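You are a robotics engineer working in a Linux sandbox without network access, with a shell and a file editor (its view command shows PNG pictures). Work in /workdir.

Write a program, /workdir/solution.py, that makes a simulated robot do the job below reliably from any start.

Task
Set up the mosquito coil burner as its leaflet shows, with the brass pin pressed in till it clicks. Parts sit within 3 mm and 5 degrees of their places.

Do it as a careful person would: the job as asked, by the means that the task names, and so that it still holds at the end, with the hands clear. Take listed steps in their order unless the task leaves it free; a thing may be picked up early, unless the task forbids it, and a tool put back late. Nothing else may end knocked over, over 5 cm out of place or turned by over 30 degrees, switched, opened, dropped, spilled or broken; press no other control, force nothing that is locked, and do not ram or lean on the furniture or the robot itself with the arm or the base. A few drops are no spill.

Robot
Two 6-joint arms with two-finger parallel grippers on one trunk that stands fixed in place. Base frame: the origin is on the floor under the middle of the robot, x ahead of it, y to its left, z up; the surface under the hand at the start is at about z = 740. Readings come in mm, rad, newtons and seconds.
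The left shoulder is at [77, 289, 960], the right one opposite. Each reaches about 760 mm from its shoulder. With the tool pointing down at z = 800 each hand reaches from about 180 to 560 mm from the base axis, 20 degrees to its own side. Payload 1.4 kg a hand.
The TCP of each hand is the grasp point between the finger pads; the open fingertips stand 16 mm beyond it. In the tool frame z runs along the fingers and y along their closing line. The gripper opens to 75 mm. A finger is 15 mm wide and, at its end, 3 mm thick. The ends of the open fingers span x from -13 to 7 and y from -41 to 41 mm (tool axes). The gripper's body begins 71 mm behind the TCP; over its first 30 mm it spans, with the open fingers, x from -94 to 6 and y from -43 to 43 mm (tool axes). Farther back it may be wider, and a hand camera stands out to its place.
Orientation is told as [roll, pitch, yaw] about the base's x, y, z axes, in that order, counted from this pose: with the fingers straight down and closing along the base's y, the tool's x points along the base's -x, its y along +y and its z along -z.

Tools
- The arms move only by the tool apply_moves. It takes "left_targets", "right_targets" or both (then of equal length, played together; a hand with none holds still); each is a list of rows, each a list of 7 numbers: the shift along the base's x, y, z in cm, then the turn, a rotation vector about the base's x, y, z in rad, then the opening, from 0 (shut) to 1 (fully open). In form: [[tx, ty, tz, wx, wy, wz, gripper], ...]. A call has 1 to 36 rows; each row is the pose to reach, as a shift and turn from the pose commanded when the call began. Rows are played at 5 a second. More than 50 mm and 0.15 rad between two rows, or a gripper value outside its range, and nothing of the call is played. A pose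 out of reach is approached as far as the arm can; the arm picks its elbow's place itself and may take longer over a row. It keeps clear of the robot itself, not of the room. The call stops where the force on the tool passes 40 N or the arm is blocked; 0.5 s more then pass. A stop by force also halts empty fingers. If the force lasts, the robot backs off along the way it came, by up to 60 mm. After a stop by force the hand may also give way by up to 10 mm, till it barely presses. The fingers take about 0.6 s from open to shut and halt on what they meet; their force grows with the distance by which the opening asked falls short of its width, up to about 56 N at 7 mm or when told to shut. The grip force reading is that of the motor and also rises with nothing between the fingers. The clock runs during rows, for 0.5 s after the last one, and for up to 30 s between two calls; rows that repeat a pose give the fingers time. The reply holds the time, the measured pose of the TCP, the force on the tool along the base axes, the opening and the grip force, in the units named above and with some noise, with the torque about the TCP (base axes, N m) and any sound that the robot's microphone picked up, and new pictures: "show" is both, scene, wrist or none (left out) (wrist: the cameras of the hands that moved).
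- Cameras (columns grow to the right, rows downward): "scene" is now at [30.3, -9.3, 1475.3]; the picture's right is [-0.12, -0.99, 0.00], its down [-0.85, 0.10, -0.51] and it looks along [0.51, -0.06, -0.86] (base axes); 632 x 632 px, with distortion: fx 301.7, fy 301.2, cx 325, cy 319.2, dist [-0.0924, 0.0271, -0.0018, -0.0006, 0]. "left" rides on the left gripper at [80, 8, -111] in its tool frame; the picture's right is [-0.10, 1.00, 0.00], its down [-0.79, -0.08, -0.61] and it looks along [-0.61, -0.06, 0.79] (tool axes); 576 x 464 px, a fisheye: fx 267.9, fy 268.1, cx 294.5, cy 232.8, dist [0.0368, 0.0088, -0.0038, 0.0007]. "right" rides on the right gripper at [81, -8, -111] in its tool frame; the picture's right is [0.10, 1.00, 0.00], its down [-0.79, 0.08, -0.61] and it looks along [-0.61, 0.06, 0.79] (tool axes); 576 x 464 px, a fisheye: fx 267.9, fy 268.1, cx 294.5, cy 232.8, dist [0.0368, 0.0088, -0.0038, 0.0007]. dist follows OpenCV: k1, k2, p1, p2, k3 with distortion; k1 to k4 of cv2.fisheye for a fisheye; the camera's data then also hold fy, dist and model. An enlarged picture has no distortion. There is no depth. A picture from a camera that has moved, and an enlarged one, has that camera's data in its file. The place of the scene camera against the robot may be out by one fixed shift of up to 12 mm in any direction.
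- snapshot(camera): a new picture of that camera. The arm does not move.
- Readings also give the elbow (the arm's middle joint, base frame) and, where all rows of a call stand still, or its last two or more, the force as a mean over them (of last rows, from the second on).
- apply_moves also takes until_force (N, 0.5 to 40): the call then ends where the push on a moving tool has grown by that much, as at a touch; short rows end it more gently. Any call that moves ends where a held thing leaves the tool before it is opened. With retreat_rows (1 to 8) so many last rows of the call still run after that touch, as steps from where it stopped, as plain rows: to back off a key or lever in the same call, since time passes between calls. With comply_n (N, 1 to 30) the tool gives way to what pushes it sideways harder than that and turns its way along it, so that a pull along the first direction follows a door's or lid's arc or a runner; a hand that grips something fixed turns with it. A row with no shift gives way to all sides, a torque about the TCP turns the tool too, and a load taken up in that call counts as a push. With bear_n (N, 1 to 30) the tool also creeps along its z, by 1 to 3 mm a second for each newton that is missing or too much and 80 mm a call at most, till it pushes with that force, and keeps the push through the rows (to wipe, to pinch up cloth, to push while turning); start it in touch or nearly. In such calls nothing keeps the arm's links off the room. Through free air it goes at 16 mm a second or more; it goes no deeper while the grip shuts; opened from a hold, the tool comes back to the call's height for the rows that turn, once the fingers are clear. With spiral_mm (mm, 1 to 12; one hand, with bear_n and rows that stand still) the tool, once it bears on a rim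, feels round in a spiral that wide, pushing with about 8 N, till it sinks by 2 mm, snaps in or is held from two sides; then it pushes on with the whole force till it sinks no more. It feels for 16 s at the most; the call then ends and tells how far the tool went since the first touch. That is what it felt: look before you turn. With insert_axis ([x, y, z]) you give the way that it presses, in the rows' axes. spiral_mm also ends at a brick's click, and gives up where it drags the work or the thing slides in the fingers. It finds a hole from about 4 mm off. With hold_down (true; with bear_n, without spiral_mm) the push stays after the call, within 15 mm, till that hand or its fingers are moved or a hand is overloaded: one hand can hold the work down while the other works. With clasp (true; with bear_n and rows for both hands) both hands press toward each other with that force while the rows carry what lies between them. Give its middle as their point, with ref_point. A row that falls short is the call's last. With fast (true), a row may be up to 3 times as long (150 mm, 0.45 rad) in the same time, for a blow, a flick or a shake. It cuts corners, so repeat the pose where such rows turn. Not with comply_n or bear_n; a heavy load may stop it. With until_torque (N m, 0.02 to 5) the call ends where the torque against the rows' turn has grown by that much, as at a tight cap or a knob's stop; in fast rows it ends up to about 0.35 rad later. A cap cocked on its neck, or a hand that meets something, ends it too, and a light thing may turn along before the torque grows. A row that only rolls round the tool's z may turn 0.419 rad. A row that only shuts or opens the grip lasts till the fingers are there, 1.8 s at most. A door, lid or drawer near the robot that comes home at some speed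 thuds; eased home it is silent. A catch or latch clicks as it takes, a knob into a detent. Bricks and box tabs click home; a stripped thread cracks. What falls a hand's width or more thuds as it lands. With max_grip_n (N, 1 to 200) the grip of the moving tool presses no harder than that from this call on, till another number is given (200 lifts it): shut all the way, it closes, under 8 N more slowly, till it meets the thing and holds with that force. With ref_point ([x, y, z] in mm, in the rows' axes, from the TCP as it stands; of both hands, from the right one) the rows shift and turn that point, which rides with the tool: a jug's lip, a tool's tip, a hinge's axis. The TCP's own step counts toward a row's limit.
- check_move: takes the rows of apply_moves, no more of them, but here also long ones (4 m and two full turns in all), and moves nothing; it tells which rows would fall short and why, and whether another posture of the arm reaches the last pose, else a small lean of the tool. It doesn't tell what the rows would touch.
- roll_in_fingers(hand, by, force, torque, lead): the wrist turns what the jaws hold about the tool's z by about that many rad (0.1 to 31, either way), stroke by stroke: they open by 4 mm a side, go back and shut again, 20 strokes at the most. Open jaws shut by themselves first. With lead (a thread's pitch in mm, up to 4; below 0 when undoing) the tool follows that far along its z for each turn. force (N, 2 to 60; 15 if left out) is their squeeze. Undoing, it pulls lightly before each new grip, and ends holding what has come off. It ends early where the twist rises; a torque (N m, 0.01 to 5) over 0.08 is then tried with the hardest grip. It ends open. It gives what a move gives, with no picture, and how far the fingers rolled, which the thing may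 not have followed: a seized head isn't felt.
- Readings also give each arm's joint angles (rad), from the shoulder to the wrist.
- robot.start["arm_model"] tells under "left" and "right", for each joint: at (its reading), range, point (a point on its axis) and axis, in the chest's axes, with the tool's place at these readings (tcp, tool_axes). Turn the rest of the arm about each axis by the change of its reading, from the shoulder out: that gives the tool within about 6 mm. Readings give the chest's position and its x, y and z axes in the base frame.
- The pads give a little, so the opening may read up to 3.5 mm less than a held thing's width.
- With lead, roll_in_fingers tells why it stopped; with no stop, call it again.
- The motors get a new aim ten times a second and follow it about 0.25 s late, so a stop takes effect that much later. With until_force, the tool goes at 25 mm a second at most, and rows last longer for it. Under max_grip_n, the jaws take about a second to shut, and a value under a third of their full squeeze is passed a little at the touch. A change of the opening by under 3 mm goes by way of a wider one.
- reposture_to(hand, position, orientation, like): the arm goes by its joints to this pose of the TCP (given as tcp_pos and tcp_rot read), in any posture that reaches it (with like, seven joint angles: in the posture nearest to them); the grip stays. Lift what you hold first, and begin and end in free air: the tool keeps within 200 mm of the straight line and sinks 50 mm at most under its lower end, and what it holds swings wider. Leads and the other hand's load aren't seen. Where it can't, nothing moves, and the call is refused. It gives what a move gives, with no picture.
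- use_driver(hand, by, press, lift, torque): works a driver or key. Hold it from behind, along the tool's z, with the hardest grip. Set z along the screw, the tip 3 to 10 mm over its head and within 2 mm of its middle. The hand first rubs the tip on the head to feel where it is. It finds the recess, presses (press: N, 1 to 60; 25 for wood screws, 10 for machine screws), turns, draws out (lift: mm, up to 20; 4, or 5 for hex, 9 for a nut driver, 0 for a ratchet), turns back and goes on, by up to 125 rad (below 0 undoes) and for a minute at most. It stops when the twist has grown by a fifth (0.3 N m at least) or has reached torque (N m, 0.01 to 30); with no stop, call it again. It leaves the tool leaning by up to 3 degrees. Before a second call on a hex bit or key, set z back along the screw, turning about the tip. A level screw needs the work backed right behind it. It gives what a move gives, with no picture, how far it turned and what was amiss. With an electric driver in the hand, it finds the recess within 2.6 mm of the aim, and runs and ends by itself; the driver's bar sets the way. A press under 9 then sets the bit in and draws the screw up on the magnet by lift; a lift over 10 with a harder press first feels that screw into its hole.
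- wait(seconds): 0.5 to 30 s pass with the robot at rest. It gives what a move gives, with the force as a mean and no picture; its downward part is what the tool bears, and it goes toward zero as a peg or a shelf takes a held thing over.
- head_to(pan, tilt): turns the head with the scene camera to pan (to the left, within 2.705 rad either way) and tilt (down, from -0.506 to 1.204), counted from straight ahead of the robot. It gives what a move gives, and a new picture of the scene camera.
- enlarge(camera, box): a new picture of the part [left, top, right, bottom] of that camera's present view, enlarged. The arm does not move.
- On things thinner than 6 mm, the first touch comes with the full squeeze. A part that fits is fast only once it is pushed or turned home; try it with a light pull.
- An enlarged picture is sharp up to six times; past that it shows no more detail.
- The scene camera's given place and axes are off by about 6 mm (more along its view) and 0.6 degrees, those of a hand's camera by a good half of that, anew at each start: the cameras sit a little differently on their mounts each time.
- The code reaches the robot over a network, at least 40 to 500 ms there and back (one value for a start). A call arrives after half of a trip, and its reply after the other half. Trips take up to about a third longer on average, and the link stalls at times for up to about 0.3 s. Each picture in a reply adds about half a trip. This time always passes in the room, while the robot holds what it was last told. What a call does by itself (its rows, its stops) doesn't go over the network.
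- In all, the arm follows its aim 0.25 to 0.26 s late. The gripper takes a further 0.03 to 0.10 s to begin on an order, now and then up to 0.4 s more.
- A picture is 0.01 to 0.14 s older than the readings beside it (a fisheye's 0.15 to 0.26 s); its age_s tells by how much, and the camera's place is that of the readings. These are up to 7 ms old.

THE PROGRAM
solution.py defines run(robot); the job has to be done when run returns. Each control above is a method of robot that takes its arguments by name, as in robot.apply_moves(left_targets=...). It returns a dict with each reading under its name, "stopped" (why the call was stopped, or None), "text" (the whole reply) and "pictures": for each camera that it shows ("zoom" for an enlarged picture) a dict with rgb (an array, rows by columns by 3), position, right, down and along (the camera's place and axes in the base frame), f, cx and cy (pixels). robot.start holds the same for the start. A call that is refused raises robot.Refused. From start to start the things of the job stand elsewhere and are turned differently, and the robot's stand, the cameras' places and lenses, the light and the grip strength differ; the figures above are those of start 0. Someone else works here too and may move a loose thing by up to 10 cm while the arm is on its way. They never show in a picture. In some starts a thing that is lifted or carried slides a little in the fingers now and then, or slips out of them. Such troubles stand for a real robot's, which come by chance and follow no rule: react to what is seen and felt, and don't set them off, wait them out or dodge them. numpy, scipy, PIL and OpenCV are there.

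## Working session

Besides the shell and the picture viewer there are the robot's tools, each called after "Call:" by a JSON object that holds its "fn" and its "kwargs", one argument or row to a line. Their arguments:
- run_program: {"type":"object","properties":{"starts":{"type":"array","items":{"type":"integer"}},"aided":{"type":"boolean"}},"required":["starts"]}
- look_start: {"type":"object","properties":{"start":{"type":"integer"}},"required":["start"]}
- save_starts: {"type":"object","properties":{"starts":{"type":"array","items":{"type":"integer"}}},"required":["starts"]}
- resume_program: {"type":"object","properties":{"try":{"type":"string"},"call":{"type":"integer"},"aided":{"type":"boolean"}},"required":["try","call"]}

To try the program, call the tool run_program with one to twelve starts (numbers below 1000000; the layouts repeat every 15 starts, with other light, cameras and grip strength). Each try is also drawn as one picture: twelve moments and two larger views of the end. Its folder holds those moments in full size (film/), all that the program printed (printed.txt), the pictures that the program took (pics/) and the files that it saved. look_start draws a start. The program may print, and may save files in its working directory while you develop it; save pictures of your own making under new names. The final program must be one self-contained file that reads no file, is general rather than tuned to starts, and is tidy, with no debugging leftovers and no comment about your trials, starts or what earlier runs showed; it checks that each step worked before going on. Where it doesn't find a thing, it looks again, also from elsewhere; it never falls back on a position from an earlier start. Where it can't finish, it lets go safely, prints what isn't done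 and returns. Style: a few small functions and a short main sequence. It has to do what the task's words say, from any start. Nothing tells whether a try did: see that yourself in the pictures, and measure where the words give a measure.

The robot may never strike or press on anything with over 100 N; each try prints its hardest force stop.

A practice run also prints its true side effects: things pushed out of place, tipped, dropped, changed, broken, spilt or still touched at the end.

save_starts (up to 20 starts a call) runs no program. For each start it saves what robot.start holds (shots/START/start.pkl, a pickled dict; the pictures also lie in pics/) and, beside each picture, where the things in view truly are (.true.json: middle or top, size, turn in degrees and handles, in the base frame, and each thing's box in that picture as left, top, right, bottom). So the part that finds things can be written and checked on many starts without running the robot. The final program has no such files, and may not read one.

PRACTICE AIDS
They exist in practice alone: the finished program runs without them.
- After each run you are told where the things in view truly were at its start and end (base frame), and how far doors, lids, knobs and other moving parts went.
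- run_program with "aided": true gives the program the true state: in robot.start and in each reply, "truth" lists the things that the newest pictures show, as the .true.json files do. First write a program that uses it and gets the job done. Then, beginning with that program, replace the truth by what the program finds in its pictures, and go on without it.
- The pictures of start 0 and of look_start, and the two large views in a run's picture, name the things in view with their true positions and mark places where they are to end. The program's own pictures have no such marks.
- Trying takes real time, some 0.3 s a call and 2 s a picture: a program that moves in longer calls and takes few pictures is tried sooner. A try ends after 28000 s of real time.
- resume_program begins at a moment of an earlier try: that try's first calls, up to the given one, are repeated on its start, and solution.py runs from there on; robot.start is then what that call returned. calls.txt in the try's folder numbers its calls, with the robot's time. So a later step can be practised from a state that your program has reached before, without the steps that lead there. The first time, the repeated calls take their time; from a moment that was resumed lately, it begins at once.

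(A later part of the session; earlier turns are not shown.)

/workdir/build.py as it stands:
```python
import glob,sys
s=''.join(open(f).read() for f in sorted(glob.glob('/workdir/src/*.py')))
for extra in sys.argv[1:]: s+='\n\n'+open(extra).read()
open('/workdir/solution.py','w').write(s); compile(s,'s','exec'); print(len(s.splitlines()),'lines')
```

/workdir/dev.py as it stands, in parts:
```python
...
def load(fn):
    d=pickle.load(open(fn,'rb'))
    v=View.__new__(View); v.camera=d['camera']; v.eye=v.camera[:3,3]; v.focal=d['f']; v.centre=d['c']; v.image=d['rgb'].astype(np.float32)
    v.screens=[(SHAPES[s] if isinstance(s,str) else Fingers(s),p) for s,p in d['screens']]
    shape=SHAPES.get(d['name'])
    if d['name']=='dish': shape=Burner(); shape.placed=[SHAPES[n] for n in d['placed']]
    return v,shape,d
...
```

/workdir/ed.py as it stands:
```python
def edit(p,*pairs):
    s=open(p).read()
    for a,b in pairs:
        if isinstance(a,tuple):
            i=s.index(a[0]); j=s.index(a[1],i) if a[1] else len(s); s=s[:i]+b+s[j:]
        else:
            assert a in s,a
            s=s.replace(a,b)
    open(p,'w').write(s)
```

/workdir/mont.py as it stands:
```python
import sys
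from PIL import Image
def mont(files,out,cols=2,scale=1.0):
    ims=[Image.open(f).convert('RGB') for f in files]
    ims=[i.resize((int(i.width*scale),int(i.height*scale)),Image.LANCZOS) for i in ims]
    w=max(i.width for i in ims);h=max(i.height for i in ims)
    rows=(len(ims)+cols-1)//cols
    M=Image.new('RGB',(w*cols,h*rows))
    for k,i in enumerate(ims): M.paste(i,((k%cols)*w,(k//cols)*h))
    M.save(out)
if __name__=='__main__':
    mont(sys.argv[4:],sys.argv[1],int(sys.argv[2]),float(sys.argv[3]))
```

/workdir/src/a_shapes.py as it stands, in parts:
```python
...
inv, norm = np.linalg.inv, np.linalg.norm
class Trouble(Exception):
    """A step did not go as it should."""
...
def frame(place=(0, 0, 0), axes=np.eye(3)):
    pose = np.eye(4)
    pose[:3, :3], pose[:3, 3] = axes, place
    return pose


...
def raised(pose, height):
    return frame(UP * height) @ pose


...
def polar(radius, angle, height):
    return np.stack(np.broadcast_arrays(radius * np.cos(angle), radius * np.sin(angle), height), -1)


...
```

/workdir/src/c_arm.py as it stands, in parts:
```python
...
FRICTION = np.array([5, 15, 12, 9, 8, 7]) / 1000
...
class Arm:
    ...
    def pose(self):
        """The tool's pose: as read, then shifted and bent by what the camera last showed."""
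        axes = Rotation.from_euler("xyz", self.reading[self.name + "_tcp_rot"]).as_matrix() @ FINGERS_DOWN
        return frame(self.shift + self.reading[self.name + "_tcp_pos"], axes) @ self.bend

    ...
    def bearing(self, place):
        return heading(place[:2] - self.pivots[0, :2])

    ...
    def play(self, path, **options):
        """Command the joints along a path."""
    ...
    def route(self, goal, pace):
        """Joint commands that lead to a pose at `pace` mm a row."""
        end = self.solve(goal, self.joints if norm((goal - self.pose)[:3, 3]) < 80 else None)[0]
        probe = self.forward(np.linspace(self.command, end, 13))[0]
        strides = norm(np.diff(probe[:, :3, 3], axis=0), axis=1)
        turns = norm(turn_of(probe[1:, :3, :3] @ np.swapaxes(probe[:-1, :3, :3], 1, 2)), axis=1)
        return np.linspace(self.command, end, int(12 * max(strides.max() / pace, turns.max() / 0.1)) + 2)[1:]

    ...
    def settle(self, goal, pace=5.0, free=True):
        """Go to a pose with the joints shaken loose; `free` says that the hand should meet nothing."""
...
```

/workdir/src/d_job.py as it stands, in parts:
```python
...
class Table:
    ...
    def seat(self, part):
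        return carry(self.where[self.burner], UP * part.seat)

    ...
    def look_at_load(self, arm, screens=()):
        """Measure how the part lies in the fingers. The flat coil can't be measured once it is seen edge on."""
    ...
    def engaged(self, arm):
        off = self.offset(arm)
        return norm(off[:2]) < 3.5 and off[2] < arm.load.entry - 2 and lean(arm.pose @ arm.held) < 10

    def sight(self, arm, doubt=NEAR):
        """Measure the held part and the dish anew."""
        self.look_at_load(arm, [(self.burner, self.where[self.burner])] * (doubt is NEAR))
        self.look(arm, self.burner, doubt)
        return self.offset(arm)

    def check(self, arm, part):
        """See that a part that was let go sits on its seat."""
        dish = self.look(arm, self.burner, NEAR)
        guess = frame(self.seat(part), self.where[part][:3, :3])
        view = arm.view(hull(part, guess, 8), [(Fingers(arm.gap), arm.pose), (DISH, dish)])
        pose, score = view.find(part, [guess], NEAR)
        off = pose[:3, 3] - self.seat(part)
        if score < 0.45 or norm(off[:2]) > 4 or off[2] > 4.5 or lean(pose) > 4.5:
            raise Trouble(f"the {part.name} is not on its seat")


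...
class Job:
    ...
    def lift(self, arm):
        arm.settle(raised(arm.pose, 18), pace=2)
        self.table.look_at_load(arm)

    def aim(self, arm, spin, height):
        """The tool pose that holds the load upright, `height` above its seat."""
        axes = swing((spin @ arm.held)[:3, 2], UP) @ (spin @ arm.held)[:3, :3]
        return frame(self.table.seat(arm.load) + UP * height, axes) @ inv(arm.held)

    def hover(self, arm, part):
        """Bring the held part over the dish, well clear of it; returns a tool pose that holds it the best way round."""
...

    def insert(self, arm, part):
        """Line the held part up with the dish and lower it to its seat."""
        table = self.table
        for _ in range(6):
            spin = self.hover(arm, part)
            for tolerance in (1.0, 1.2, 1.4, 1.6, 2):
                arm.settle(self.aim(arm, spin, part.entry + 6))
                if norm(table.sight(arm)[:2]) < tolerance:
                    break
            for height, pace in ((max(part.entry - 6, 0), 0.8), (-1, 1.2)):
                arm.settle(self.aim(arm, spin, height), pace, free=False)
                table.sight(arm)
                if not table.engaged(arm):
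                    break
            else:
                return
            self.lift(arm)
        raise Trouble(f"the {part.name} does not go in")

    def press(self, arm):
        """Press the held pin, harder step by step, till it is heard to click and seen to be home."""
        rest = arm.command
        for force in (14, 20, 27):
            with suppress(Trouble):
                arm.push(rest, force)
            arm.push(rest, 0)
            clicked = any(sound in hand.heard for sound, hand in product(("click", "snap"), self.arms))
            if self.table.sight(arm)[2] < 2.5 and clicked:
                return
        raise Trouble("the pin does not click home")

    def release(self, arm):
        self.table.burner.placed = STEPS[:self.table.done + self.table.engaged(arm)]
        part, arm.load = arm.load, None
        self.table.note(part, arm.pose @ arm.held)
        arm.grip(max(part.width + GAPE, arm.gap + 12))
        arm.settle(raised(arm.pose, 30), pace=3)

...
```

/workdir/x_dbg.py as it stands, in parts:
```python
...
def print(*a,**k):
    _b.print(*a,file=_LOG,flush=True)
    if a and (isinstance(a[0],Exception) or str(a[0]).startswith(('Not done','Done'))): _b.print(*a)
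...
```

```bash
cd /workdir; cat > x_exp.py <<'E'
# ---- development: insertion strategies
def _settle(arm,goal,pace,amp,signs=(1,1,-1,1,1,1)):
    path=arm.route(goal,pace)
    swings=np.r_[np.full(len(path),amp),np.linspace(amp,0.7,12),0]; swings*=(-1)**np.arange(len(swings))[::-1]
    arm.play(np.vstack([path,np.tile(path[-1],(13,1))])+swings[:,None]*FRICTION*signs,fast=True)
def _insert(self,arm,part):
    table=self.table; res={}
    spin=self.hover(arm,part)
    for k in range(25):
        how='ABCDE'[k%5]
        for tolerance in (1.0,1.2,1.4,1.6,2):
            arm.settle(self.aim(arm,spin,part.entry+6))
            off=table.sight(arm)
            if norm(off[:2])<tolerance: break
        out=polar(1,arm.bearing(arm.pose[:3,3]),0)
        goal=lambda h,n=0: frame(-n*out)@self.aim(arm,spin,part.entry-h)
        if how=='A': _settle(arm,goal(6),.8,2.1)
        if how=='B':
            for d in (0,2,4,6): _settle(arm,goal(d),.8,2.1)
        if how=='C': _settle(arm,goal(6,1),.8,2.1)
        if how=='D':
            for d in (1,3.5,6): _settle(arm,goal(d,.7),.8,2.1)
        if how=='E': _settle(arm,goal(6),.8,1.5)
        o=table.sight(arm); ok=bool(table.engaged(arm)); res.setdefault(how,[]).append(int(ok))
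        print('TRIAL',how,ok,round(off@out,1),round(o@out,1),round(o[2]-part.entry,1))
        arm.settle(raised(arm.pose,14 if ok else 8),pace=2); table.look_at_load(arm)
    _b.print(res); raise SystemError('stop')
Job.insert=_insert
E
python3 build.py x_dbg.py x_exp.py; cp runs/034_start35/state102.pkl tmp/resume.pkl
```

```text
1080 lines
```

Call:
{"fn": "resume_program", "kwargs": {
  "try": "034_start35",
  "call": 102
}}

```text
start 35: the program ran to its end; ended at 807 s after 303 calls; force stops 0; side effects: burner coil is still touched; picture: runs/036_start35/film.png
truly, at the start (base frame, mm): burner dish middle [447.0, -42.0, 756.0], turned 33.0 degrees; ash pan middle [599.0, 226.0, 750.0], turned 70.0 degrees; mosquito coil middle [556.0, -270.0, 778.0], turned -106.0 degrees; burner cover middle [630.0, 11.0, 780.0], turned 95.0 degrees; coil pin middle [299.0, -199.0, 761.0], turned -167.0 degrees; coil rest middle [522.0, -260.0, 761.0], turned -106.0 degrees; new drag disc middle [470.0, -530.0, 744.0], turned -90.0 degrees; reel spool middle [610.0, -505.0, 765.0], turned -90.0 degrees
truly, at the end (base frame, mm): burner dish middle [447.0, -42.0, 756.0], turned 33.0 degrees; ash pan middle [448.0, -43.0, 762.0], turned 32.0 degrees; mosquito coil middle [448.0, -42.0, 813.0], turned -72.0 degrees; burner cover middle [630.0, 11.0, 780.0], turned 95.0 degrees; coil pin middle [448.0, -42.0, 783.0], turned -157.0 degrees; coil rest middle [521.0, -260.0, 761.0], turned -106.0 degrees; burner leaflet middle [848.0, -72.0, 873.0], turned -91.0 degrees
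{'A': [0, 0, 1, 0, 1], 'B': [1, 0, 1, 1, 1], 'C': [1, 0, 0, 0, 0], 'D': [1, 1, 1, 1, 1], 'E': [0, 0, 0, 0, 0]}
Traceback (most recent call last):
  File "solution.py", line 1032, in _fit2
    return _fit(self,part)
  File "solution.py", line 939, in fit
    self.insert(arm, part)
    ~~~~~~~~~~~^^^^^^^^^^^
  File "solution.py", line 1079, in _insert
    _b.print(res); raise SystemError('stop')
                   ^^^^^^^^^^^^^^^^^^^^^^^^^
SystemError: stop
```

```bash
cd /workdir; grep TRIAL runs/036_start35/log.txt | sort -s -k2,2; cp runs/034_start41/state141.pkl tmp/resume.pkl
```

```text
TRIAL A False -0.0 4.2 -0.9
TRIAL A False 0.0 4.7 -0.1
TRIAL A True 0.5 -1.1 -5.4
TRIAL A False -0.3 4.1 0.0
TRIAL A True 1.0 -2.0 -6.1
TRIAL B True 1.0 0.7 -5.2
TRIAL B False -0.7 4.3 0.0
TRIAL B True -0.4 -1.4 -7.5
TRIAL B True 0.2 -1.1 -7.1
TRIAL B True -0.3 -0.6 -7.1
TRIAL C True -0.3 -2.2 -6.5
TRIAL C False 0.9 2.9 0.2
TRIAL C False -0.5 3.7 0.0
TRIAL C False -0.5 4.4 -0.1
TRIAL C False 0.3 2.7 -0.4
TRIAL D True 0.4 -1.3 -7.4
TRIAL D True 0.5 -2.3 -8.1
TRIAL D True -0.4 -1.2 -6.5
TRIAL D True 0.0 -1.4 -4.6
TRIAL D True -0.1 -0.4 -7.1
TRIAL E False 0.6 4.4 -0.1
TRIAL E False -0.5 3.1 -0.0
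TRIAL E False 0.5 4.3 0.0
TRIAL E False 0.2 4.9 -0.4
TRIAL E False 1.0 1.4 -1.2
```

Call:
{"fn": "resume_program", "kwargs": {
  "try": "034_start41",
  "call": 141
}}

```text
start 41: the program ran to its end; ended at 952 s after 289 calls; force stops 0; side effects: burner coil is still touched; picture: runs/037_start41/film.png
truly, at the start (base frame, mm): burner dish middle [413.0, -31.0, 756.0], turned -133.0 degrees; ash pan middle [395.0, 206.0, 750.0], turned 4.0 degrees; mosquito coil middle [426.0, -195.0, 778.0], turned -50.0 degrees; burner cover middle [588.0, 97.0, 780.0], turned 14.0 degrees; coil pin middle [605.0, -194.0, 761.0], turned -67.0 degrees; coil rest middle [399.0, -217.0, 761.0], turned -50.0 degrees
truly, at the end (base frame, mm): burner dish middle [413.0, -31.0, 756.0], turned -133.0 degrees; ash pan middle [413.0, -31.0, 762.0], turned -25.0 degrees; mosquito coil middle [417.0, -30.0, 814.0], turned -71.0 degrees; burner cover middle [588.0, 97.0, 780.0], turned 14.0 degrees; coil pin middle [413.0, -31.0, 782.0], turned -42.0 degrees; coil rest middle [398.0, -216.0, 761.0], turned -49.0 degrees; burner leaflet middle [817.0, 29.0, 873.0], turned -99.0 degrees
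{'A': [0, 0, 1, 0, 1], 'B': [1, 0, 1, 1, 1], 'C': [1, 0, 1, 0, 1], 'D': [1, 1, 1, 1, 1], 'E': [0, 0, 0, 1, 0]}
Traceback (most recent call last):
  File "solution.py", line 1032, in _fit2
    return _fit(self,part)
  File "solution.py", line 939, in fit
    self.insert(arm, part)
    ~~~~~~~~~~~^^^^^^^^^^^
  File "solution.py", line 1079, in _insert
    _b.print(res); raise SystemError('stop')
                   ^^^^^^^^^^^^^^^^^^^^^^^^^
SystemError: stop
```

```bash
cd /workdir; python3 - <<'E'
from ed import edit
edit('src/d_job.py',(("    def insert(self, arm, part):","    def press(self, arm):"),'''    def lower(self, arm, spin):
        """Feel the held part in bit by bit; tells whether it went in. A touch drives the soft hand outward."""
        table, inward = self.table, frame(polar(-0.7, arm.bearing(arm.pose[:3, 3]), 0))
        for depth in (1, 3.5, 6):
            arm.settle(inward @ self.aim(arm, spin, arm.load.entry - depth), pace=0.8, free=False)
        table.sight(arm)
        if table.engaged(arm):
            arm.settle(self.aim(arm, spin, -1), pace=1.2, free=False)
            table.sight(arm)
        return table.engaged(arm)

    def insert(self, arm, part):
        """Line the held part up with the dish and lower it to its seat."""
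        for _ in range(5):
            spin = self.hover(arm, part)
            for tolerance in (1.0, 1.2, 1.4, 1.6, 2):
                arm.settle(self.aim(arm, spin, part.entry + 6))
                if norm(self.table.sight(arm)[:2]) < tolerance:
                    break
            if self.lower(arm, spin):
                return
            self.lift(arm)
        raise Trouble(f"the {part.name} does not go in")

'''))
E
awk '/FIT cover/{p=1} p' runs/034_start36/log.txt | grep -v glide | cut -c1-140; awk '/FIT cover/{p=1} p' runs/034_start44/log.txt | grep -v glide | cut -c1-140 | tail -22
```

```text
FIT cover after call 162
survey []
      #95 dish 0.46 at [831.2 167.7 734.8] lean 2.3 moved [13.2  9.7  0.9] 0.4s
      #96 dish 0.86 at [390.8  83.2 740.3] lean 0.1 moved [-25.2  -4.8   6.4] 0.3s
      #97 cover 0.84 at [655.3 -51.  731. ] lean 1.0 moved [-2.7  1.  20.9] 0.1s
  plan right fits True at [648. -50. 740.] lean 0 tilt 55 q [ 0.41  0.95  1.37 -0.19  1.57  0.01]
      #98 cover 0.83 at [648.5 -46.7 739.5] lean 2.6 moved [ 0.6  3.5 -0.5] 0.7s
  plan right fits True at [648. -50. 740.] lean 0 tilt 55 q [ 0.4   0.98  1.29 -0.11  1.54  0.03]
      #99 cover 0.68 at [648.1 -52.1 739.7] lean 0.3 moved [ 0.2 -1.9 -0.3] 0.3s
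pick ['right', 'cover']
    settle [640.4 -53.5 845.7] miss [-0.5  1.8  3.9] F [ 0.5  0.6 -0.2] gap 42.7 t 376.4
      #100 cover 0.68 at [647.6 -49.7 740.7] lean 0.5 moved [-0.4  0.5  0.7] 0.1s
    settle [640.4 -53.5 827.7] miss [-0.8 -0.8  0.5] F [-1.3 -0.2 -0.5] gap 42.7 t 381.4
      #101 cover 0.75 at [647.6 -50.2 739.7] lean 0.2 moved [-0.3  0.1 -0.3] 0.1s
    settle [640.4 -53.5 815.7] miss [ 0.6 -0.2  1.1] F [-0.3 -0.6 -0.9] gap 42.7 t 386.6
      #102 cover 0.72 at [647.5 -50.  739.7] lean 0.2 moved [-0.4  0.3 -0.3] 0.1s
    grip (0, 30) force 26.1 F [-1.  -1.   0.4] gap 22.1 t 389.9
lift ['right']
    settle [641.2 -54.3 835.2] miss [ -5.5  -3.5 -16.3] F [ 0.6  0.3 -1.2] gap 22.1 t 395.5
      #103 cover 0.75 at [641.8 -55.2 741.6] lean 0.6 moved [ 1.8 -0.2  0.1] 0.1s
insert ['right', 'cover']
hover ['right', 'cover']
      #104 cover 0.73 at [390.7  77.2 823. ] lean 1.5 moved [ 0.1  0.1 -0. ] 0.0s
      #105 dish 0.83 at [389.9  89.2 742.4] lean 1.9 moved [-0.9  6.1  2.4] 1.1s
  OFF [ 2.32 -9.82 58.68] lean 3.4 held [ 1.49  0.19 10.29] bend [ 1.3  3.3 -1.7] [-2. -2. -6.]
    settle [386.2  77.3 895.8] miss [ 0.8 -2.2 -2.8] F [ 0.3  0.6 -1.3] gap 22.1 t 408.9
      #106 cover 0.75 at [391.2  80.4 815.7] lean 0.6 moved [-0.  0.  0.] 0.1s
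      #107 dish 0.79 at [390.2  82.6 740.2] lean 0.2 moved [-0.6 -0.5  0.2] 0.1s
  OFF [ 0.66 -2.25 53.3 ] lean 0.4 held [ 1.49  0.18 10.28] bend [ 1.4  3.1 -1.8] [-3. -2. -7.]
    settle [386.1  77.4 853.3] miss [-1.4 -1.  -1. ] F [ 0.3  0.2 -1.8] gap 22.1 t 415.7
      #108 cover 0.74 at [389.   81.9 775. ] lean 0.4 moved [-0.1 -0.  -0. ] 0.1s
      #109 dish 0.74 at [391.3  83.3 739.8] lean 0.1 moved [ 0.4  0.1 -0.2] 0.1s
  OFF [-2.25 -1.4  12.93] lean 0.5 held [ 1.48  0.09 10.31] bend [ 1.4  3.1 -1.8] [-3. -2. -7.]
    settle [386.   77.4 853.3] miss [0.5 0.3 2.4] F [-0.4 -0.2 -1.7] gap 22.1 t 420.9
      #110 cover 0.75 at [391.6  83.6 778.4] lean 0.1 moved [-0.1 -0.  -0. ] 0.1s
      #111 dish 0.73 at [389.5  83.9 740.1] lean 0.1 moved [-1.3  0.8  0.1] 0.1s
  OFF [ 1.99 -0.32 16.13] lean 0.2 held [ 1.45  0.06 10.4 ] bend [ 1.4  3.1 -1.9] [-2. -2. -7.]
    settle [385.9  77.3 853.3] miss [0.7 0.5 2.4] F [ 1.2 -0.7 -1.3] gap 22.1 t 426.0
      #112 cover 0.75 at [391.8  84.  778.5] lean 0.4 moved [0.  0.  0.1] 0.1s
      #113 dish 0.74 at [390.7  83.2 740. ] lean 0.1 moved [-0.1  0.1  0. ] 0.1s
  OFF [ 1.04  0.83 16.25] lean 0.4 held [ 1.46  0.09 10.25] bend [ 1.5  3.1 -1.9] [-2. -2. -7.]
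    settle [386.1  77.4 841.2] miss [-0.8  1.4  0.1] F [-0.1 -0.7 -1.2] gap 22.1 t 434.5
      #114 cover 0.57 at [390.3  84.4 764.1] lean 0.6 moved [ 0.1 -0.1 -0.1] 0.1s
      #115 dish 0.75 at [390.7  83.6 740. ] lean 0.2 moved [-0.1  0.4  0. ] 0.1s
  OFF [-0.39  0.92  1.86] lean 0.7 held [ 1.16  0.31 10.81] bend [ 1.4  3.3 -1.9] [-1. -2. -6.]
    settle [385.8  76.7 838.4] miss [1.3 0.6 1.9] F [ 1.2 -0.8 -2.3] gap 22.1 t 440.0
      #116 cover 0.64 at [392.3  83.7 763. ] lean 0.5 moved [-0.3 -0.2 -0.1] 0.1s
      #117 dish 0.75 at [391.6  82.3 740.2] lean 0.1 moved [ 0.8 -0.9  0.2] 0.1s
  OFF [0.69 1.48 0.61] lean 0.4 held [ 0.85  0.04 11.35] bend [ 1.5  3.3 -2. ] [-2. -1. -7.]
release ['right']
    grip (42.5,) force 0.1 F [ 0.3  1.9 -0.3] gap 42.1 t 443.4
    settle [387.3  79.8 872.1] miss [ 5.4  6.1 12.6] F [-0.4  0.9 -0.3] gap 42.1 t 449.5
check ['right', 'cover']
      #118 dish 0.77 at [389.   82.8 739.3] lean 0.7 moved [-1.8 -0.3 -0.7] 0.1s
      #119 cover 0.45 at [390.9  83.9 761.4] lean 1.1 moved [ 0.1  0.8 -0.8] 0.1s
  CHECK [ 0.05  0.82 -0.79] 1.1 0.45
clear []
Done: the burner is set up.
    settle [502.4  19.1 851.5] miss [ 0.5 -1.2 -1.4] F [ 0.   0.5 -1.7] gap 22.4 t 365.5
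      #97 cover 0.72 at [510.   23.1 774.6] lean 0.3 moved [-0.  -0.1 -0. ] 0.0s
      #98 dish 0.73 at [509.9  24.2 740.1] lean 0.0 moved [ 0.3 -0.3  0.1] 0.1s
  OFF [ 0.12 -1.14 12.31] lean 0.3 held [ 0.95  0.23 10.58] bend [-1.1  2.9  0.8] [ 14. -10.  -6.]
    settle [502.4  19.  839.6] miss [-0.  -0.4  2. ] F [-1.4 -0.9 -1.3] gap 22.4 t 372.9
      #99 cover 0.64 at [509.4  24.1 765.9] lean 1.6 moved [-0.4 -0.3 -0.2] 0.0s
      #100 dish 0.71 at [509.1  25.1 739.7] lean 0.1 moved [-0.4  0.5 -0.3] 0.1s
  OFF [ 0.24 -0.98  3.97] lean 1.7 held [2.08 0.06 8.72] bend [-1.1  2.8  0.8] [ 14. -11.  -6.]
    settle [504.1  20.5 837.1] miss [-0.6 -0.3  0.8] F [ 0.4 -0.3 -1.6] gap 22.4 t 378.3
      #101 cover 0.42 at [512.4  26.7 762.2] lean 5.1 moved [3.3 2.3 0.2] 0.0s
      #102 cover 0.67 at [511.1  25.7 762.1] lean 1.0 moved [2.  1.4 0.1] 0.4s
      #103 dish 0.71 at [509.4  24.3 740.2] lean 0.0 moved [-0.1 -0.2  0.2] 0.1s
  OFF [ 1.66  1.42 -0.33] lean 0.9 held [1.36 0.32 9.97] bend [-1.1  2.9  0.8] [ 14. -10.  -6.]
release ['right']
    grip (42.5,) force 0.1 F [ 0.4  0.  -0.4] gap 42.2 t 381.8
    settle [505.3  22.  870.6] miss [ 6.7  4.2 14.7] F [ 0.2 -0.3  0.8] gap 42.2 t 387.7
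check ['right', 'cover']
      #104 dish 0.80 at [509.   24.3 739.5] lean 0.2 moved [-0.5 -0.2 -0.5] 0.1s
      #105 cover 0.50 at [512.2  26.6 760.7] lean 1.3 moved [ 2.6  2.1 -1.5] 0.1s
  CHECK [ 2.63  2.14 -1.5 ] 1.3 0.5
clear []
Done: the burner is set up.
```

```bash
cd /workdir; python3 mont.py tmp/a.png 3 1 runs/034_start36/v119.jpg runs/034_start44/v105.jpg runs/034_start42/$(ls runs/034_start42 | grep 'v.*jpg' | tail -1) runs/034_start36/v118.jpg runs/034_start44/v104.jpg runs/034_start36/v114.jpg
```

```text
(no output)
```

View /workdir/tmp/a.png

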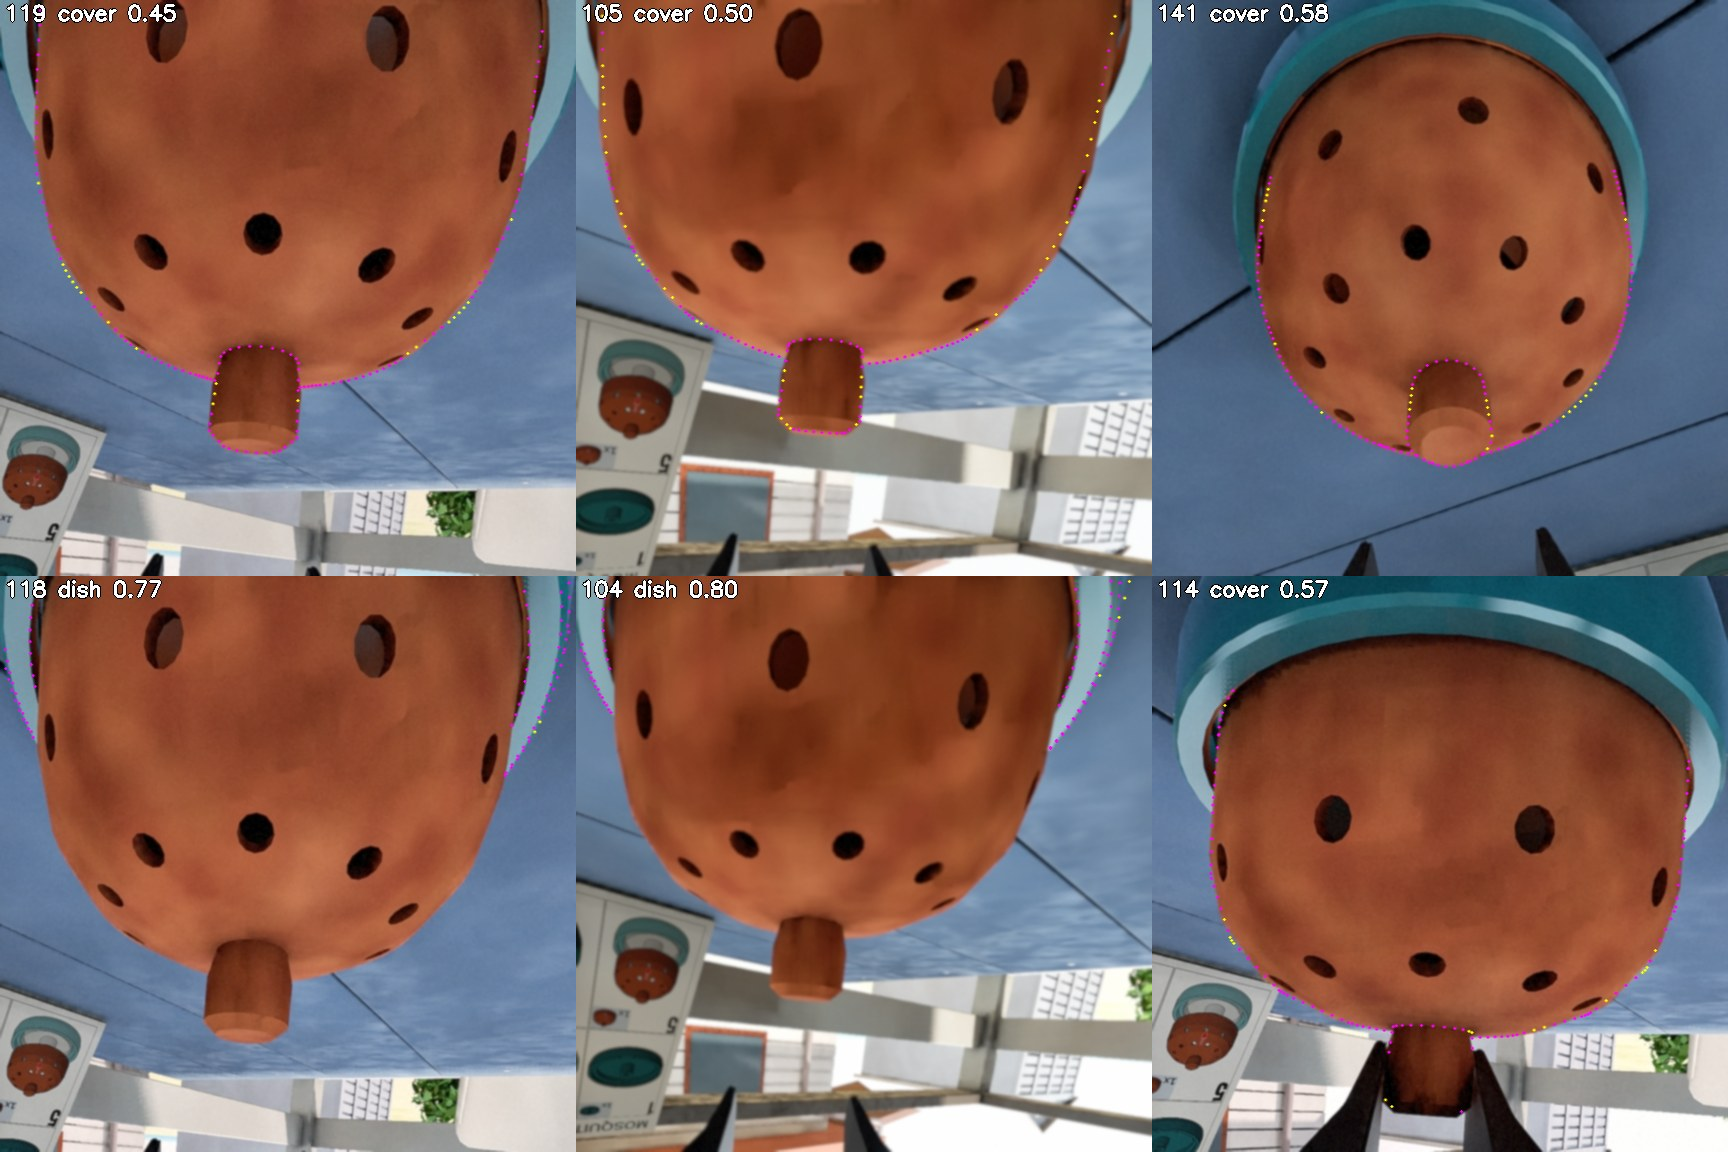

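```bash
cd /workdir; python3 - <<'E'
from ed import edit
edit('src/d_job.py',("if score < 0.45 or norm(off[:2]) > 4 or","if score < 0.4 or norm(off[:2]) > 4.5 or"),("arm.settle(raised(arm.pose, 30), pace=3)","arm.settle(raised(arm.pose, 22), pace=3)"))
E
awk '/FIT pin/{exit} 1' runs/034_start41/log.txt | cut -c1-140 | sed -n 18,75p
```

```text
      #11 ash pan 0.73 at [397.  197.8 742.4] lean 2.8 moved [-16.4   3.7   2.4] 2.2s
  plan left fits True at [413. 194. 740.] lean 0 tilt 15 q [ 0.27  0.49  2.14  0.21  1.54 -0.01]
    glide [410.9 194.9 808.2] miss [ 2.5 -1.2  2.8] F [-0.4 -0.1 -0.1] gap 51.9 t 24.9
      #12 ash pan 0.71 at [413.3 196.4 739.8] lean 0.2 moved [-0.   2.3 -0.2] 0.5s
pick ['left', 'ash pan']
    settle [410.9 194.9 793.2] miss [-1.2 -0.  -1.3] F [-0.1 -0.8  0.4] gap 51.9 t 30.2
      #13 ash pan 0.69 at [413.2 193.6 740. ] lean 0.1 moved [-0.2 -0.6  0. ] 0.1s
    settle [410.9 194.9 775.2] miss [-0.5  0.7 -0.6] F [0.  0.7 0.2] gap 51.9 t 35.0
      #14 ash pan 0.70 at [413.  193.7 739.7] lean 0.1 moved [-0.4 -0.5 -0.3] 0.1s
    settle [410.9 194.9 763.2] miss [-0.9  0.2 -0.8] F [ 0.4  0.  -1.1] gap 51.9 t 40.1
      #15 ash pan 0.73 at [413.4 194.4 740.1] lean 0.1 moved [0.1 0.2 0.1] 0.1s
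    grip (0, 25) force 20.6 F [ 0.  -0.1  0. ] gap 31.2 t 43.5
lift ['left']
    settle [409.9 195.  780.4] miss [-1.3  0.3 -1.9] F [-0.5  0.7 -0.7] gap 31.2 t 48.9
      #16 ash pan 0.70 at [411.9 194.5 756.2] lean 0.2 moved [-0.1 -0.1  0.1] 0.1s
insert ['left', 'ash pan']
hover ['left', 'ash pan']
    glide [408.6 195.3 814.5] miss [-0.5  0.3 -1.4] F [-0.2 -0.9 -0.9] gap 31.0 t 51.4
  !! call 26 apply_moves heard None stopped stopped in row 8 (left hand): the held thing left the tool; the commanded pose is now the measur
the left arm was stopped: stopped in row 8 (left hand): the held thing left the tool; the commanded pose is now the measured one
clear []
    grip (16.0,) force 0.0 F [-0.6  0.5 -1. ] gap 16.1 t 56.6
    glide [200. 480. 960.] miss [ 0.4  0.6 -0.3] F [ 0.   0.  -1.1] gap 16.1 t 62.1
FIT ash pan after call 29
survey []
      #17 dish 0.87 at [427.5 -41.8 740.6] lean 0.6 moved [-8.5 12.2 12.8] 0.2s
      #18 ash pan 0.81 at [426.5 161.3 740.1] lean 0.7 moved [0.5 5.3 6.3] 0.2s
      #19 pin 0.90 at [ 626.9 -210.9  729. ] lean 0.4 moved [-1.1  1.1  6.7] 0.1s
      #20 pin 0.70 at [ 621.7 -209.7  755.9] lean 47.2 moved [10.5  2.3 25.5] 0.2s
      #21 pin 0.61 at [ 666.3 -225.7  727.6] lean 84.0 moved [ 59.8 -13.7 -16.1] 0.2s
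      #22 pin 0.73 at [ 595.6 -201.   780.6] lean 130.0 moved [-14.2  11.   25.4] 0.2s
      #23 coil 0.92 at [ 438.6 -206.2  773.3] lean 0.6 moved [-19.4   7.8  32. ] 0.4s
      #24 cover 0.86 at [608.3  83.8 734.8] lean 0.6 moved [-11.7  -0.2  31.1] 0.2s
  plan left fits True at [426. 161. 740.] lean 0 tilt 15 q [ 0.35  0.55  2.03  0.25  1.55 -0.  ]
    glide [424.  162.3 828.2] miss [-5.   0.8 -3.6] F [-0.4 -0.2  0.4] gap 51.9 t 73.2
      #25 ash pan 0.74 at [427.8 161.  740.5] lean 0.1 moved [ 1.4 -0.3  0.5] 2.0s
  plan left fits True at [426. 161. 740.] lean 0 tilt 15 q [ 0.35  0.55  2.03  0.26  1.54 -0.  ]
    glide [424.  162.3 808.2] miss [ 1.9 -1.   2.6] F [ 0.5 -1.1  0.6] gap 51.9 t 77.5
      #26 ash pan 0.70 at [426.2 161.9 739.8] lean 0.1 moved [-0.2  0.6 -0.2] 0.5s
pick ['left', 'ash pan']
    settle [424.  162.3 793.2] miss [-0.8 -0.  -0.7] F [-1.1  0.  -0.6] gap 51.9 t 82.7
      #27 ash pan 0.06 at [431.7 154.8 742.6] lean 4.3 moved [ 5.3 -6.5  2.6] 0.1s
      #28 ash pan 0.06 at [460.4 146.7 758.3] lean 3.1 moved [ 34.  -14.7  18.3] 0.5s
the ash pan is not where it was
clear []
    glide [423.2 162.3 828.5] miss [-0.9  0.1 -2.8] F [ 0.7 -0.8 -0.6] gap 51.9 t 85.6
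    glide [200. 480. 960.] miss [2.2 2.6 1.2] F [1.6 0.6 0.9] gap 51.9 t 90.4
FIT ash pan after call 45
survey []
      #29 dish 0.87 at [427.5 -41.8 740. ] lean 0.6 moved [-8.5 12.2 12.8] 0.2s
      #30 ash pan 0.80 at [466.2 251.2 739. ] lean 0.7 moved [0.2 5.2 5.2] 0.2s
      #31 pin 0.90 at [ 626.5 -210.7  729.3] lean 0.4 moved [-1.5  1.3  7.1] 0.1s
      #32 pin 0.70 at [ 621.5 -209.6  756.1] lean 47.2 moved [10.4  2.4 25.7] 0.2s
      #33 pin 0.62 at [ 665.7 -225.4  728.4] lean 84.2 moved [ 59.2 -13.4 -15.3] 0.2s
      #34 pin 0.75 at [ 596.  -201.1  780. ] lean 129.9 moved [-13.8  10.9  24.8] 0.2s
      #35 coil 0.92 at [ 438.6 -206.2  773.2] lean 0.7 moved [-19.4   7.8  32. ] 0.4s
      #36 cover 0.86 at [609.   83.9 734. ] lean 0.5 moved [-11.   -0.1  30.3] 0.2s
  plan left fits True at [465. 251. 740.] lean 0 tilt 15 q [ 0.09  0.61  1.93  0.3   1.54 -0.02]
```

```bash
cd /workdir; echo '{"drop":{"ash pan":[0.8,1.0],"pin":[0.8,1.0],"coil":[0.8,1.0],"cover":[0.8,1.0]}}' > tmp/inject.json; python3 build.py x_dbg.py x_inj.py
```

```text
1106 lines
```

Call:
{"fn": "run_program", "kwargs": {
  "starts": [45,46,47,48]
}}

```text
start 45: the program ran to its end; ended at 533 s after 412 calls; force stops 0; side effects: none; picture: runs/038_start45/film.png
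truly, at the start (base frame, mm): burner dish middle [513.0, -100.0, 756.0], turned 62.0 degrees; ash pan middle [363.0, 117.0, 750.0], turned 34.0 degrees; mosquito coil middle [512.0, -266.0, 778.0], turned -83.0 degrees; burner cover middle [610.0, 128.0, 780.0], turned -76.0 degrees; coil pin middle [311.0, -145.0, 761.0], turned -12.0 degrees; coil rest middle [477.0, -270.0, 761.0], turned -83.0 degrees
truly, at the end (base frame, mm): burner dish middle [513.0, -100.0, 756.0], turned 62.0 degrees; ash pan middle [363.0, 117.0, 750.0], turned 34.0 degrees; mosquito coil middle [512.0, -266.0, 778.0], turned -83.0 degrees; burner cover middle [610.0, 128.0, 780.0], turned -76.0 degrees; coil pin middle [311.0, -145.0, 761.0], turned -12.0 degrees; new drag disc middle [470.0, -530.0, 744.0], turned -90.0 degrees; coil rest middle [477.0, -270.0, 761.0], turned -83.0 degrees
cannot see the ash pan
cannot see the ash pan
cannot see the ash pan
cannot see the ash pan
cannot see the ash pan
cannot see the ash pan
cannot see the ash pan
cannot see the ash pan
cannot see the ash pan
cannot see the ash pan
cannot see the ash pan
cannot see the ash pan
Not done, still to be fitted: ash pan, pin, coil, cover.

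start 46: the program ran to its end; ended at 1022 s after 388 calls; force stops 0; side effects: none; picture: runs/038_start46/film.png
truly, at the start (base frame, mm): burner dish middle [396.0, 28.0, 756.0], turned -157.0 degrees; ash pan middle [601.0, -108.0, 750.0], turned 51.0 degrees; mosquito coil middle [510.0, -314.0, 778.0], turned -90.0 degrees; burner cover middle [602.0, 76.0, 780.0], turned -76.0 degrees; coil pin middle [391.0, -94.0, 761.0], turned -85.0 degrees; coil rest middle [475.0, -314.0, 761.0], turned -90.0 degrees
truly, at the end (base frame, mm): burner dish middle [396.0, 28.0, 756.0], turned -157.0 degrees; ash pan middle [396.0, 28.0, 762.0], turned 72.0 degrees; mosquito coil middle [423.0, -3.0, 768.0], turned 138.0 degrees; burner cover middle [602.0, 76.0, 780.0], turned -76.0 degrees; coil pin middle [396.0, 28.0, 782.0], turned -84.0 degrees; new drag disc middle [470.0, -630.0, 744.0], turned -90.0 degrees; coil rest middle [475.0, -313.0, 761.0], turned -89.0 degrees
INJECT drop ash pan 0.93
injected drop
INJECT drop pin 0.96
injected drop
the left hand has met something
INJECT drop coil 0.93
injected drop
the coil is not where it was
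the coil is not where it was
the coil is not where it was
the coil is not where it was
the coil is not where it was
the coil is not where it was
the coil is not where it was
the coil is not where it was
Not done, still to be fitted: coil, cover.

start 47: the program ran to its end; ended at 1047 s after 354 calls; force stops 0; side effects: none; picture: runs/038_start47/film.png
truly, at the start (base frame, mm): burner dish middle [411.0, -25.0, 756.0], turned -2.0 degrees; ash pan middle [387.0, 170.0, 750.0], turned 54.0 degrees; mosquito coil middle [629.0, -164.0, 778.0], turned -91.0 degrees; burner cover middle [604.0, 169.0, 780.0], turned 80.0 degrees; coil pin middle [500.0, 94.0, 761.0], turned 156.0 degrees; coil rest middle [594.0, -164.0, 761.0], turned -91.0 degrees; new drag disc middle [470.0, -430.0, 744.0], turned -90.0 degrees
truly, at the end (base frame, mm): burner dish middle [411.0, -26.0, 756.0], turned -2.0 degrees; ash pan middle [410.0, -26.0, 762.0], turned 29.0 degrees; mosquito coil middle [448.0, -41.0, 768.0], turned -144.0 degrees; burner cover middle [604.0, 169.0, 780.0], turned 80.0 degrees; coil pin middle [411.0, -26.0, 783.0], turned -9.0 degrees; new drag disc middle [470.0, -430.0, 744.0], turned -90.0 degrees; reel spool middle [610.0, -405.0, 765.0], turned -90.0 degrees; scrap tray middle [490.0, -780.0, 751.0], turned -90.0 degrees
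INJECT drop ash pan 0.81
injected drop
INJECT drop pin 0.82
injected drop
INJECT drop coil 0.97
injected drop
the coil is not where it was
the coil is not where it was
the coil is not where it was
the coil is not where it was
the coil is not where it was
the coil is not where it was
the coil is not where it was
the coil is not where it was
the coil is not where it was
Not done, still to be fitted: coil, cover.

start 48: the program ran to its end; ended at 897 s after 404 calls; force stops 0; side effects: none; picture: runs/038_start48/film.png
truly, at the start (base frame, mm): burner dish middle [384.0, -97.0, 756.0], turned 84.0 degrees; ash pan middle [369.0, 123.0, 750.0], turned 154.0 degrees; mosquito coil middle [524.0, -279.0, 778.0], turned -81.0 degrees; burner cover middle [572.0, -25.0, 780.0], turned -34.0 degrees; coil pin middle [645.0, -182.0, 761.0], turned 25.0 degrees; coil rest middle [490.0, -285.0, 761.0], turned -81.0 degrees
truly, at the end (base frame, mm): burner dish middle [384.0, -98.0, 756.0], turned 84.0 degrees; ash pan middle [384.0, -98.0, 762.0], turned 134.0 degrees; mosquito coil middle [385.0, -98.0, 795.0], turned 31.0 degrees; burner cover middle [384.0, -98.0, 802.0], turned -33.0 degrees; coil pin middle [384.0, -98.0, 782.0], turned 140.0 degrees; new drag disc middle [470.0, -530.0, 744.0], turned -90.0 degrees; coil rest middle [489.0, -283.0, 761.0], turned -80.0 degrees
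INJECT drop ash pan 0.93
injected drop
INJECT drop pin 0.84
injected drop
the pin needs a new grip
the pin is not where it was
INJECT drop coil 0.94
injected drop
INJECT drop cover 0.85
injected drop
Done: the burner is set up.
```

```bash
cd /workdir; head -50 runs/038_start45/log.txt | cut -c1-130; ls runs/038_start45/pics | head -20
```

```text
clear []
      #1 fingers 0.97 at [316.8  97.8 961.8] lean 179.2 moved [-0.6  1.9 -1.1] 0.1s
    glide [200. 480. 960.] miss [0.3 0.7 0.1] F [-0.1 -0.2 -0.2] gap 74.9 t 5.2
      #2 fingers 0.95 at [ 292.3 -156.2  999.1] lean 178.9 moved [-0.9  3.  -2.5] 0.1s
    glide [ 200. -480.  960.] miss [-2.1  0.2  1.3] F [ 0.7 -1.1  0.7] gap 74.9 t 9.9
FIT ash pan after call 4
survey []
      #3 dish 0.85 at [ 509.3 -105.8  749.8] lean 0.3 moved [5.3 0.2 4.3] 0.3s
      #4 ash pan 0.26 at [ 429.  -283.   751.4] lean 1.6 moved [-19.   -5.    9.2] 0.3s
      #5 ash pan 0.10 at [ 165.6 -483.1  755.1] lean 1.8 moved [-8.4 36.9 12.9] 0.4s
      #6 ash pan 0.28 at [ 790.5 -537.4  736.8] lean 2.3 moved [-13.5 -17.4  -5.4] 0.2s
      #7 ash pan 0.28 at [734.1 -74.  762.1] lean 1.9 moved [-3.9 18.  19.9] 0.4s
      #8 ash pan 0.27 at [ 449.7 -299.2  699.6] lean 13.3 moved [  3.8 -21.2 -42.8] 0.5s
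      #9 ash pan 0.30 at [ 446.4 -277.5  742.9] lean 23.9 moved [ 2.5  0.5 -0.2] 0.5s
      #10 ash pan 0.34 at [ 518.7 -278.   721.3] lean 37.0 moved [ 76.6   0.  -22.8] 0.6s
      #11 ash pan 0.11 at [ 166.2 -483.1  758. ] lean 11.5 moved [-5.8 36.9 15.6] 0.6s
      #12 ash pan 0.14 at [ 165.1 -485.9  759. ] lean 24.6 moved [-4.9 34.1 15.9] 0.5s
      #13 ash pan 0.16 at [ 171.8 -506.6  725.2] lean 40.2 moved [  3.7  13.4 -18.9] 0.5s
      #14 ash pan 0.35 at [ 789.3 -544.6  733.8] lean 14.5 moved [-12.6 -24.6  -8.6] 0.4s
      #15 ash pan 0.37 at [ 800.6 -556.4  718.4] lean 22.2 moved [  0.7 -36.4 -24.6] 0.4s
      #16 ash pan 0.48 at [ 766.3 -548.4  737.5] lean 39.7 moved [-31.8 -28.4  -6.6] 0.8s
      #17 ash pan 0.29 at [697.  -73.7 782.3] lean 13.7 moved [-38.9  18.3  39.8] 0.8s
      #18 ash pan 0.28 at [751.4 -77.8 703.7] lean 28.3 moved [ 17.5  14.2 -39.4] 0.5s
      #19 ash pan 0.37 at [ 720.  -131.   720.1] lean 38.7 moved [-12.1 -39.  -24. ] 0.4s
      #20 pin 0.86 at [ 310.3 -151.9  732.6] lean 1.0 moved [0.3 0.1 1.9] 0.2s
      #21 pin 0.55 at [ 312.9 -162.8  748.6] lean 52.3 moved [ 19.7 -10.8   9.8] 0.2s
      #22 pin 0.48 at [ 297.  -147.   744.6] lean 85.7 moved [ 8.5  5.  -7.6] 0.2s
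      #23 pin 0.67 at [ 293.9 -144.9  764.6] lean 118.8 moved [2.1 7.1 0.9] 0.2s
      #24 coil 0.93 at [ 509.2 -272.   773.4] lean 0.3 moved [-14.8   6.   23.7] 0.5s
      #25 cover 0.86 at [611.4 122.4 731.3] lean 1.5 moved [-2.6  4.4 19.1] 0.2s
      #26 ash pan 0.25 at [ 426.1 -280.3  757.5] lean 1.6 moved [-23.9  -2.3  15.3] 0.3s
      #27 ash pan 0.14 at [ 144.5 -518.6  709.1] lean 1.7 moved [-25.5   1.4 -33.1] 0.2s
      #28 ash pan 0.27 at [716.8 -72.8 775.6] lean 1.0 moved [-21.2  23.2  33.4] 0.3s
      #29 ash pan 0.27 at [ 792.1 -544.2  727. ] lean 1.9 moved [-11.9 -24.2 -15.2] 0.3s
      #30 ash pan 0.29 at [ 442.1 -302.1  691.8] lean 16.8 moved [ -5.8 -24.1 -50.6] 0.5s
      #31 ash pan 0.30 at [ 441.2 -275.6  750.2] lean 22.8 moved [-4.7  2.4  7.2] 0.5s
      #32 ash pan 0.29 at [ 456.9 -284.8  727.7] lean 30.9 moved [ 12.8  -6.8 -16.4] 0.5s
      #33 ash pan 0.13 at [ 148.8 -528.7  712. ] lean 12.3 moved [-19.1  -8.7 -30.4] 0.2s
      #34 ash pan 0.13 at [ 142.3 -491.4  756.2] lean 29.4 moved [-23.7  28.6  13.1] 0.2s
      #35 ash pan 0.15 at [ 168.4 -512.6  737.5] lean 35.3 moved [ 4.3  7.4 -6.6] 0.2s
      #36 ash pan 0.28 at [703.  -76.1 776.2] lean 13.1 moved [-32.9  19.9  33.7] 0.5s
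      #37 ash pan 0.33 at [ 733.4 -135.5  723.5] lean 25.8 moved [ -0.6 -39.5 -19.5] 0.5s
      #38 ash pan 0.37 at [ 733.3 -139.6  705.8] lean 38.6 moved [  1.2 -43.6 -38.4] 0.5s
      #39 ash pan 0.33 at [ 792.4 -548.8  732.8] lean 14.8 moved [ -9.5 -28.8  -9.6] 0.4s
      #40 ash pan 0.35 at [ 803.  -561.5  716.3] lean 24.0 moved [  3.1 -41.5 -26.8] 0.4s
      #41 ash pan 0.31 at [ 804.1 -557.9  731.7] lean 36.7 moved [  6.  -37.9 -12.4] 0.5s
      #42 ash pan 0.09 at [ 171.4 -508.2  712.3] lean 1.5 moved [  1.4  11.8 -29.9] 0.3s
      #43 ash pan 0.30 at [ 484.6 -257.3  764.9] lean 3.8 moved [34.6 18.7 22.7] 0.3s
      #44 ash pan 0.32 at [ 754.1 -513.6  770.6] lean 0.8 moved [-47.9   6.4  28.4] 0.2s
      #45 ash pan 0.36 at [ 761.9 -135.5  726.6] lean 2.5 moved [ 23.9 -41.5 -15.6] 0.3s
000_left.json
000_left.png
000_right.json
000_right.png
000_scene.json
000_scene.png
001_zoom.json
001_zoom.png
004_zoom.json
004_zoom.png
006_scene.json
006_scene.png
007_zoom.json
007_zoom.png
008_zoom.json
008_zoom.png
009_zoom.json
009_zoom.png
010_zoom.json
010_zoom.png
```

View /workdir/runs/038_start45/pics/007_zoom.png

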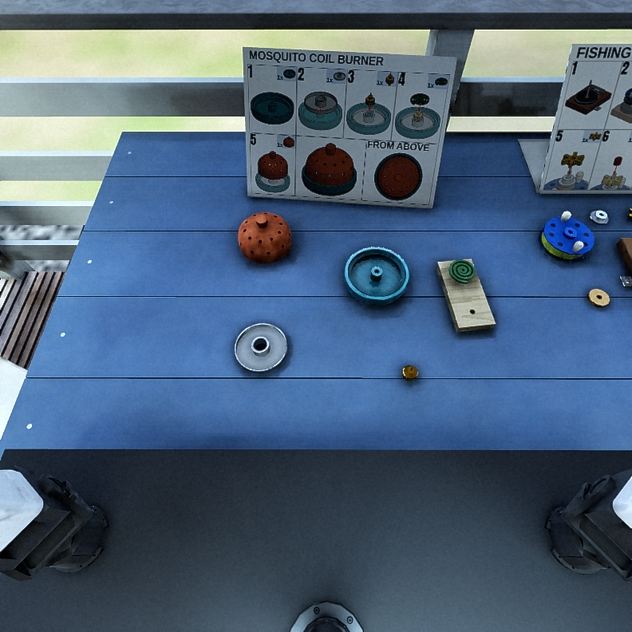

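Call:
{"fn": "save_starts", "kwargs": {
  "starts": [45,200,201,202,203,204,205,206,207,208,209,210,211,212,213,214,215,216,217,218]
}}

```text
shots/45: start.pkl, pics/000_scene.true.json, pics/000_right.true.json, pics/000_left.true.json
shots/200: start.pkl, pics/000_scene.true.json, pics/000_right.true.json, pics/000_left.true.json
shots/201: start.pkl, pics/000_scene.true.json, pics/000_right.true.json, pics/000_left.true.json
shots/202: start.pkl, pics/000_scene.true.json, pics/000_right.true.json, pics/000_left.true.json
shots/203: start.pkl, pics/000_scene.true.json, pics/000_right.true.json, pics/000_left.true.json
shots/204: start.pkl, pics/000_scene.true.json, pics/000_right.true.json, pics/000_left.true.json
shots/205: start.pkl, pics/000_scene.true.json, pics/000_right.true.json, pics/000_left.true.json
shots/206: start.pkl, pics/000_scene.true.json, pics/000_right.true.json, pics/000_left.true.json
shots/207: start.pkl, pics/000_scene.true.json, pics/000_right.true.json, pics/000_left.true.json
shots/208: start.pkl, pics/000_scene.true.json, pics/000_right.true.json, pics/000_left.true.json
shots/209: start.pkl, pics/000_scene.true.json, pics/000_right.true.json, pics/000_left.true.json
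shots/210: start.pkl, pics/000_scene.true.json, pics/000_right.true.json, pics/000_left.true.json
shots/211: start.pkl, pics/000_scene.true.json, pics/000_right.true.json, pics/000_left.true.json
shots/212: start.pkl, pics/000_scene.true.json, pics/000_right.true.json, pics/000_left.true.json
shots/213: start.pkl, pics/000_scene.true.json, pics/000_right.true.json, pics/000_left.true.json
shots/214: start.pkl, pics/000_scene.true.json, pics/000_right.true.json, pics/000_left.true.json
shots/215: start.pkl, pics/000_scene.true.json, pics/000_right.true.json, pics/000_left.true.json
shots/216: start.pkl, pics/000_scene.true.json, pics/000_right.true.json, pics/000_left.true.json
shots/217: start.pkl, pics/000_scene.true.json, pics/000_right.true.json, pics/000_left.true.json
shots/218: start.pkl, pics/000_scene.true.json, pics/000_right.true.json, pics/000_left.true.json
```

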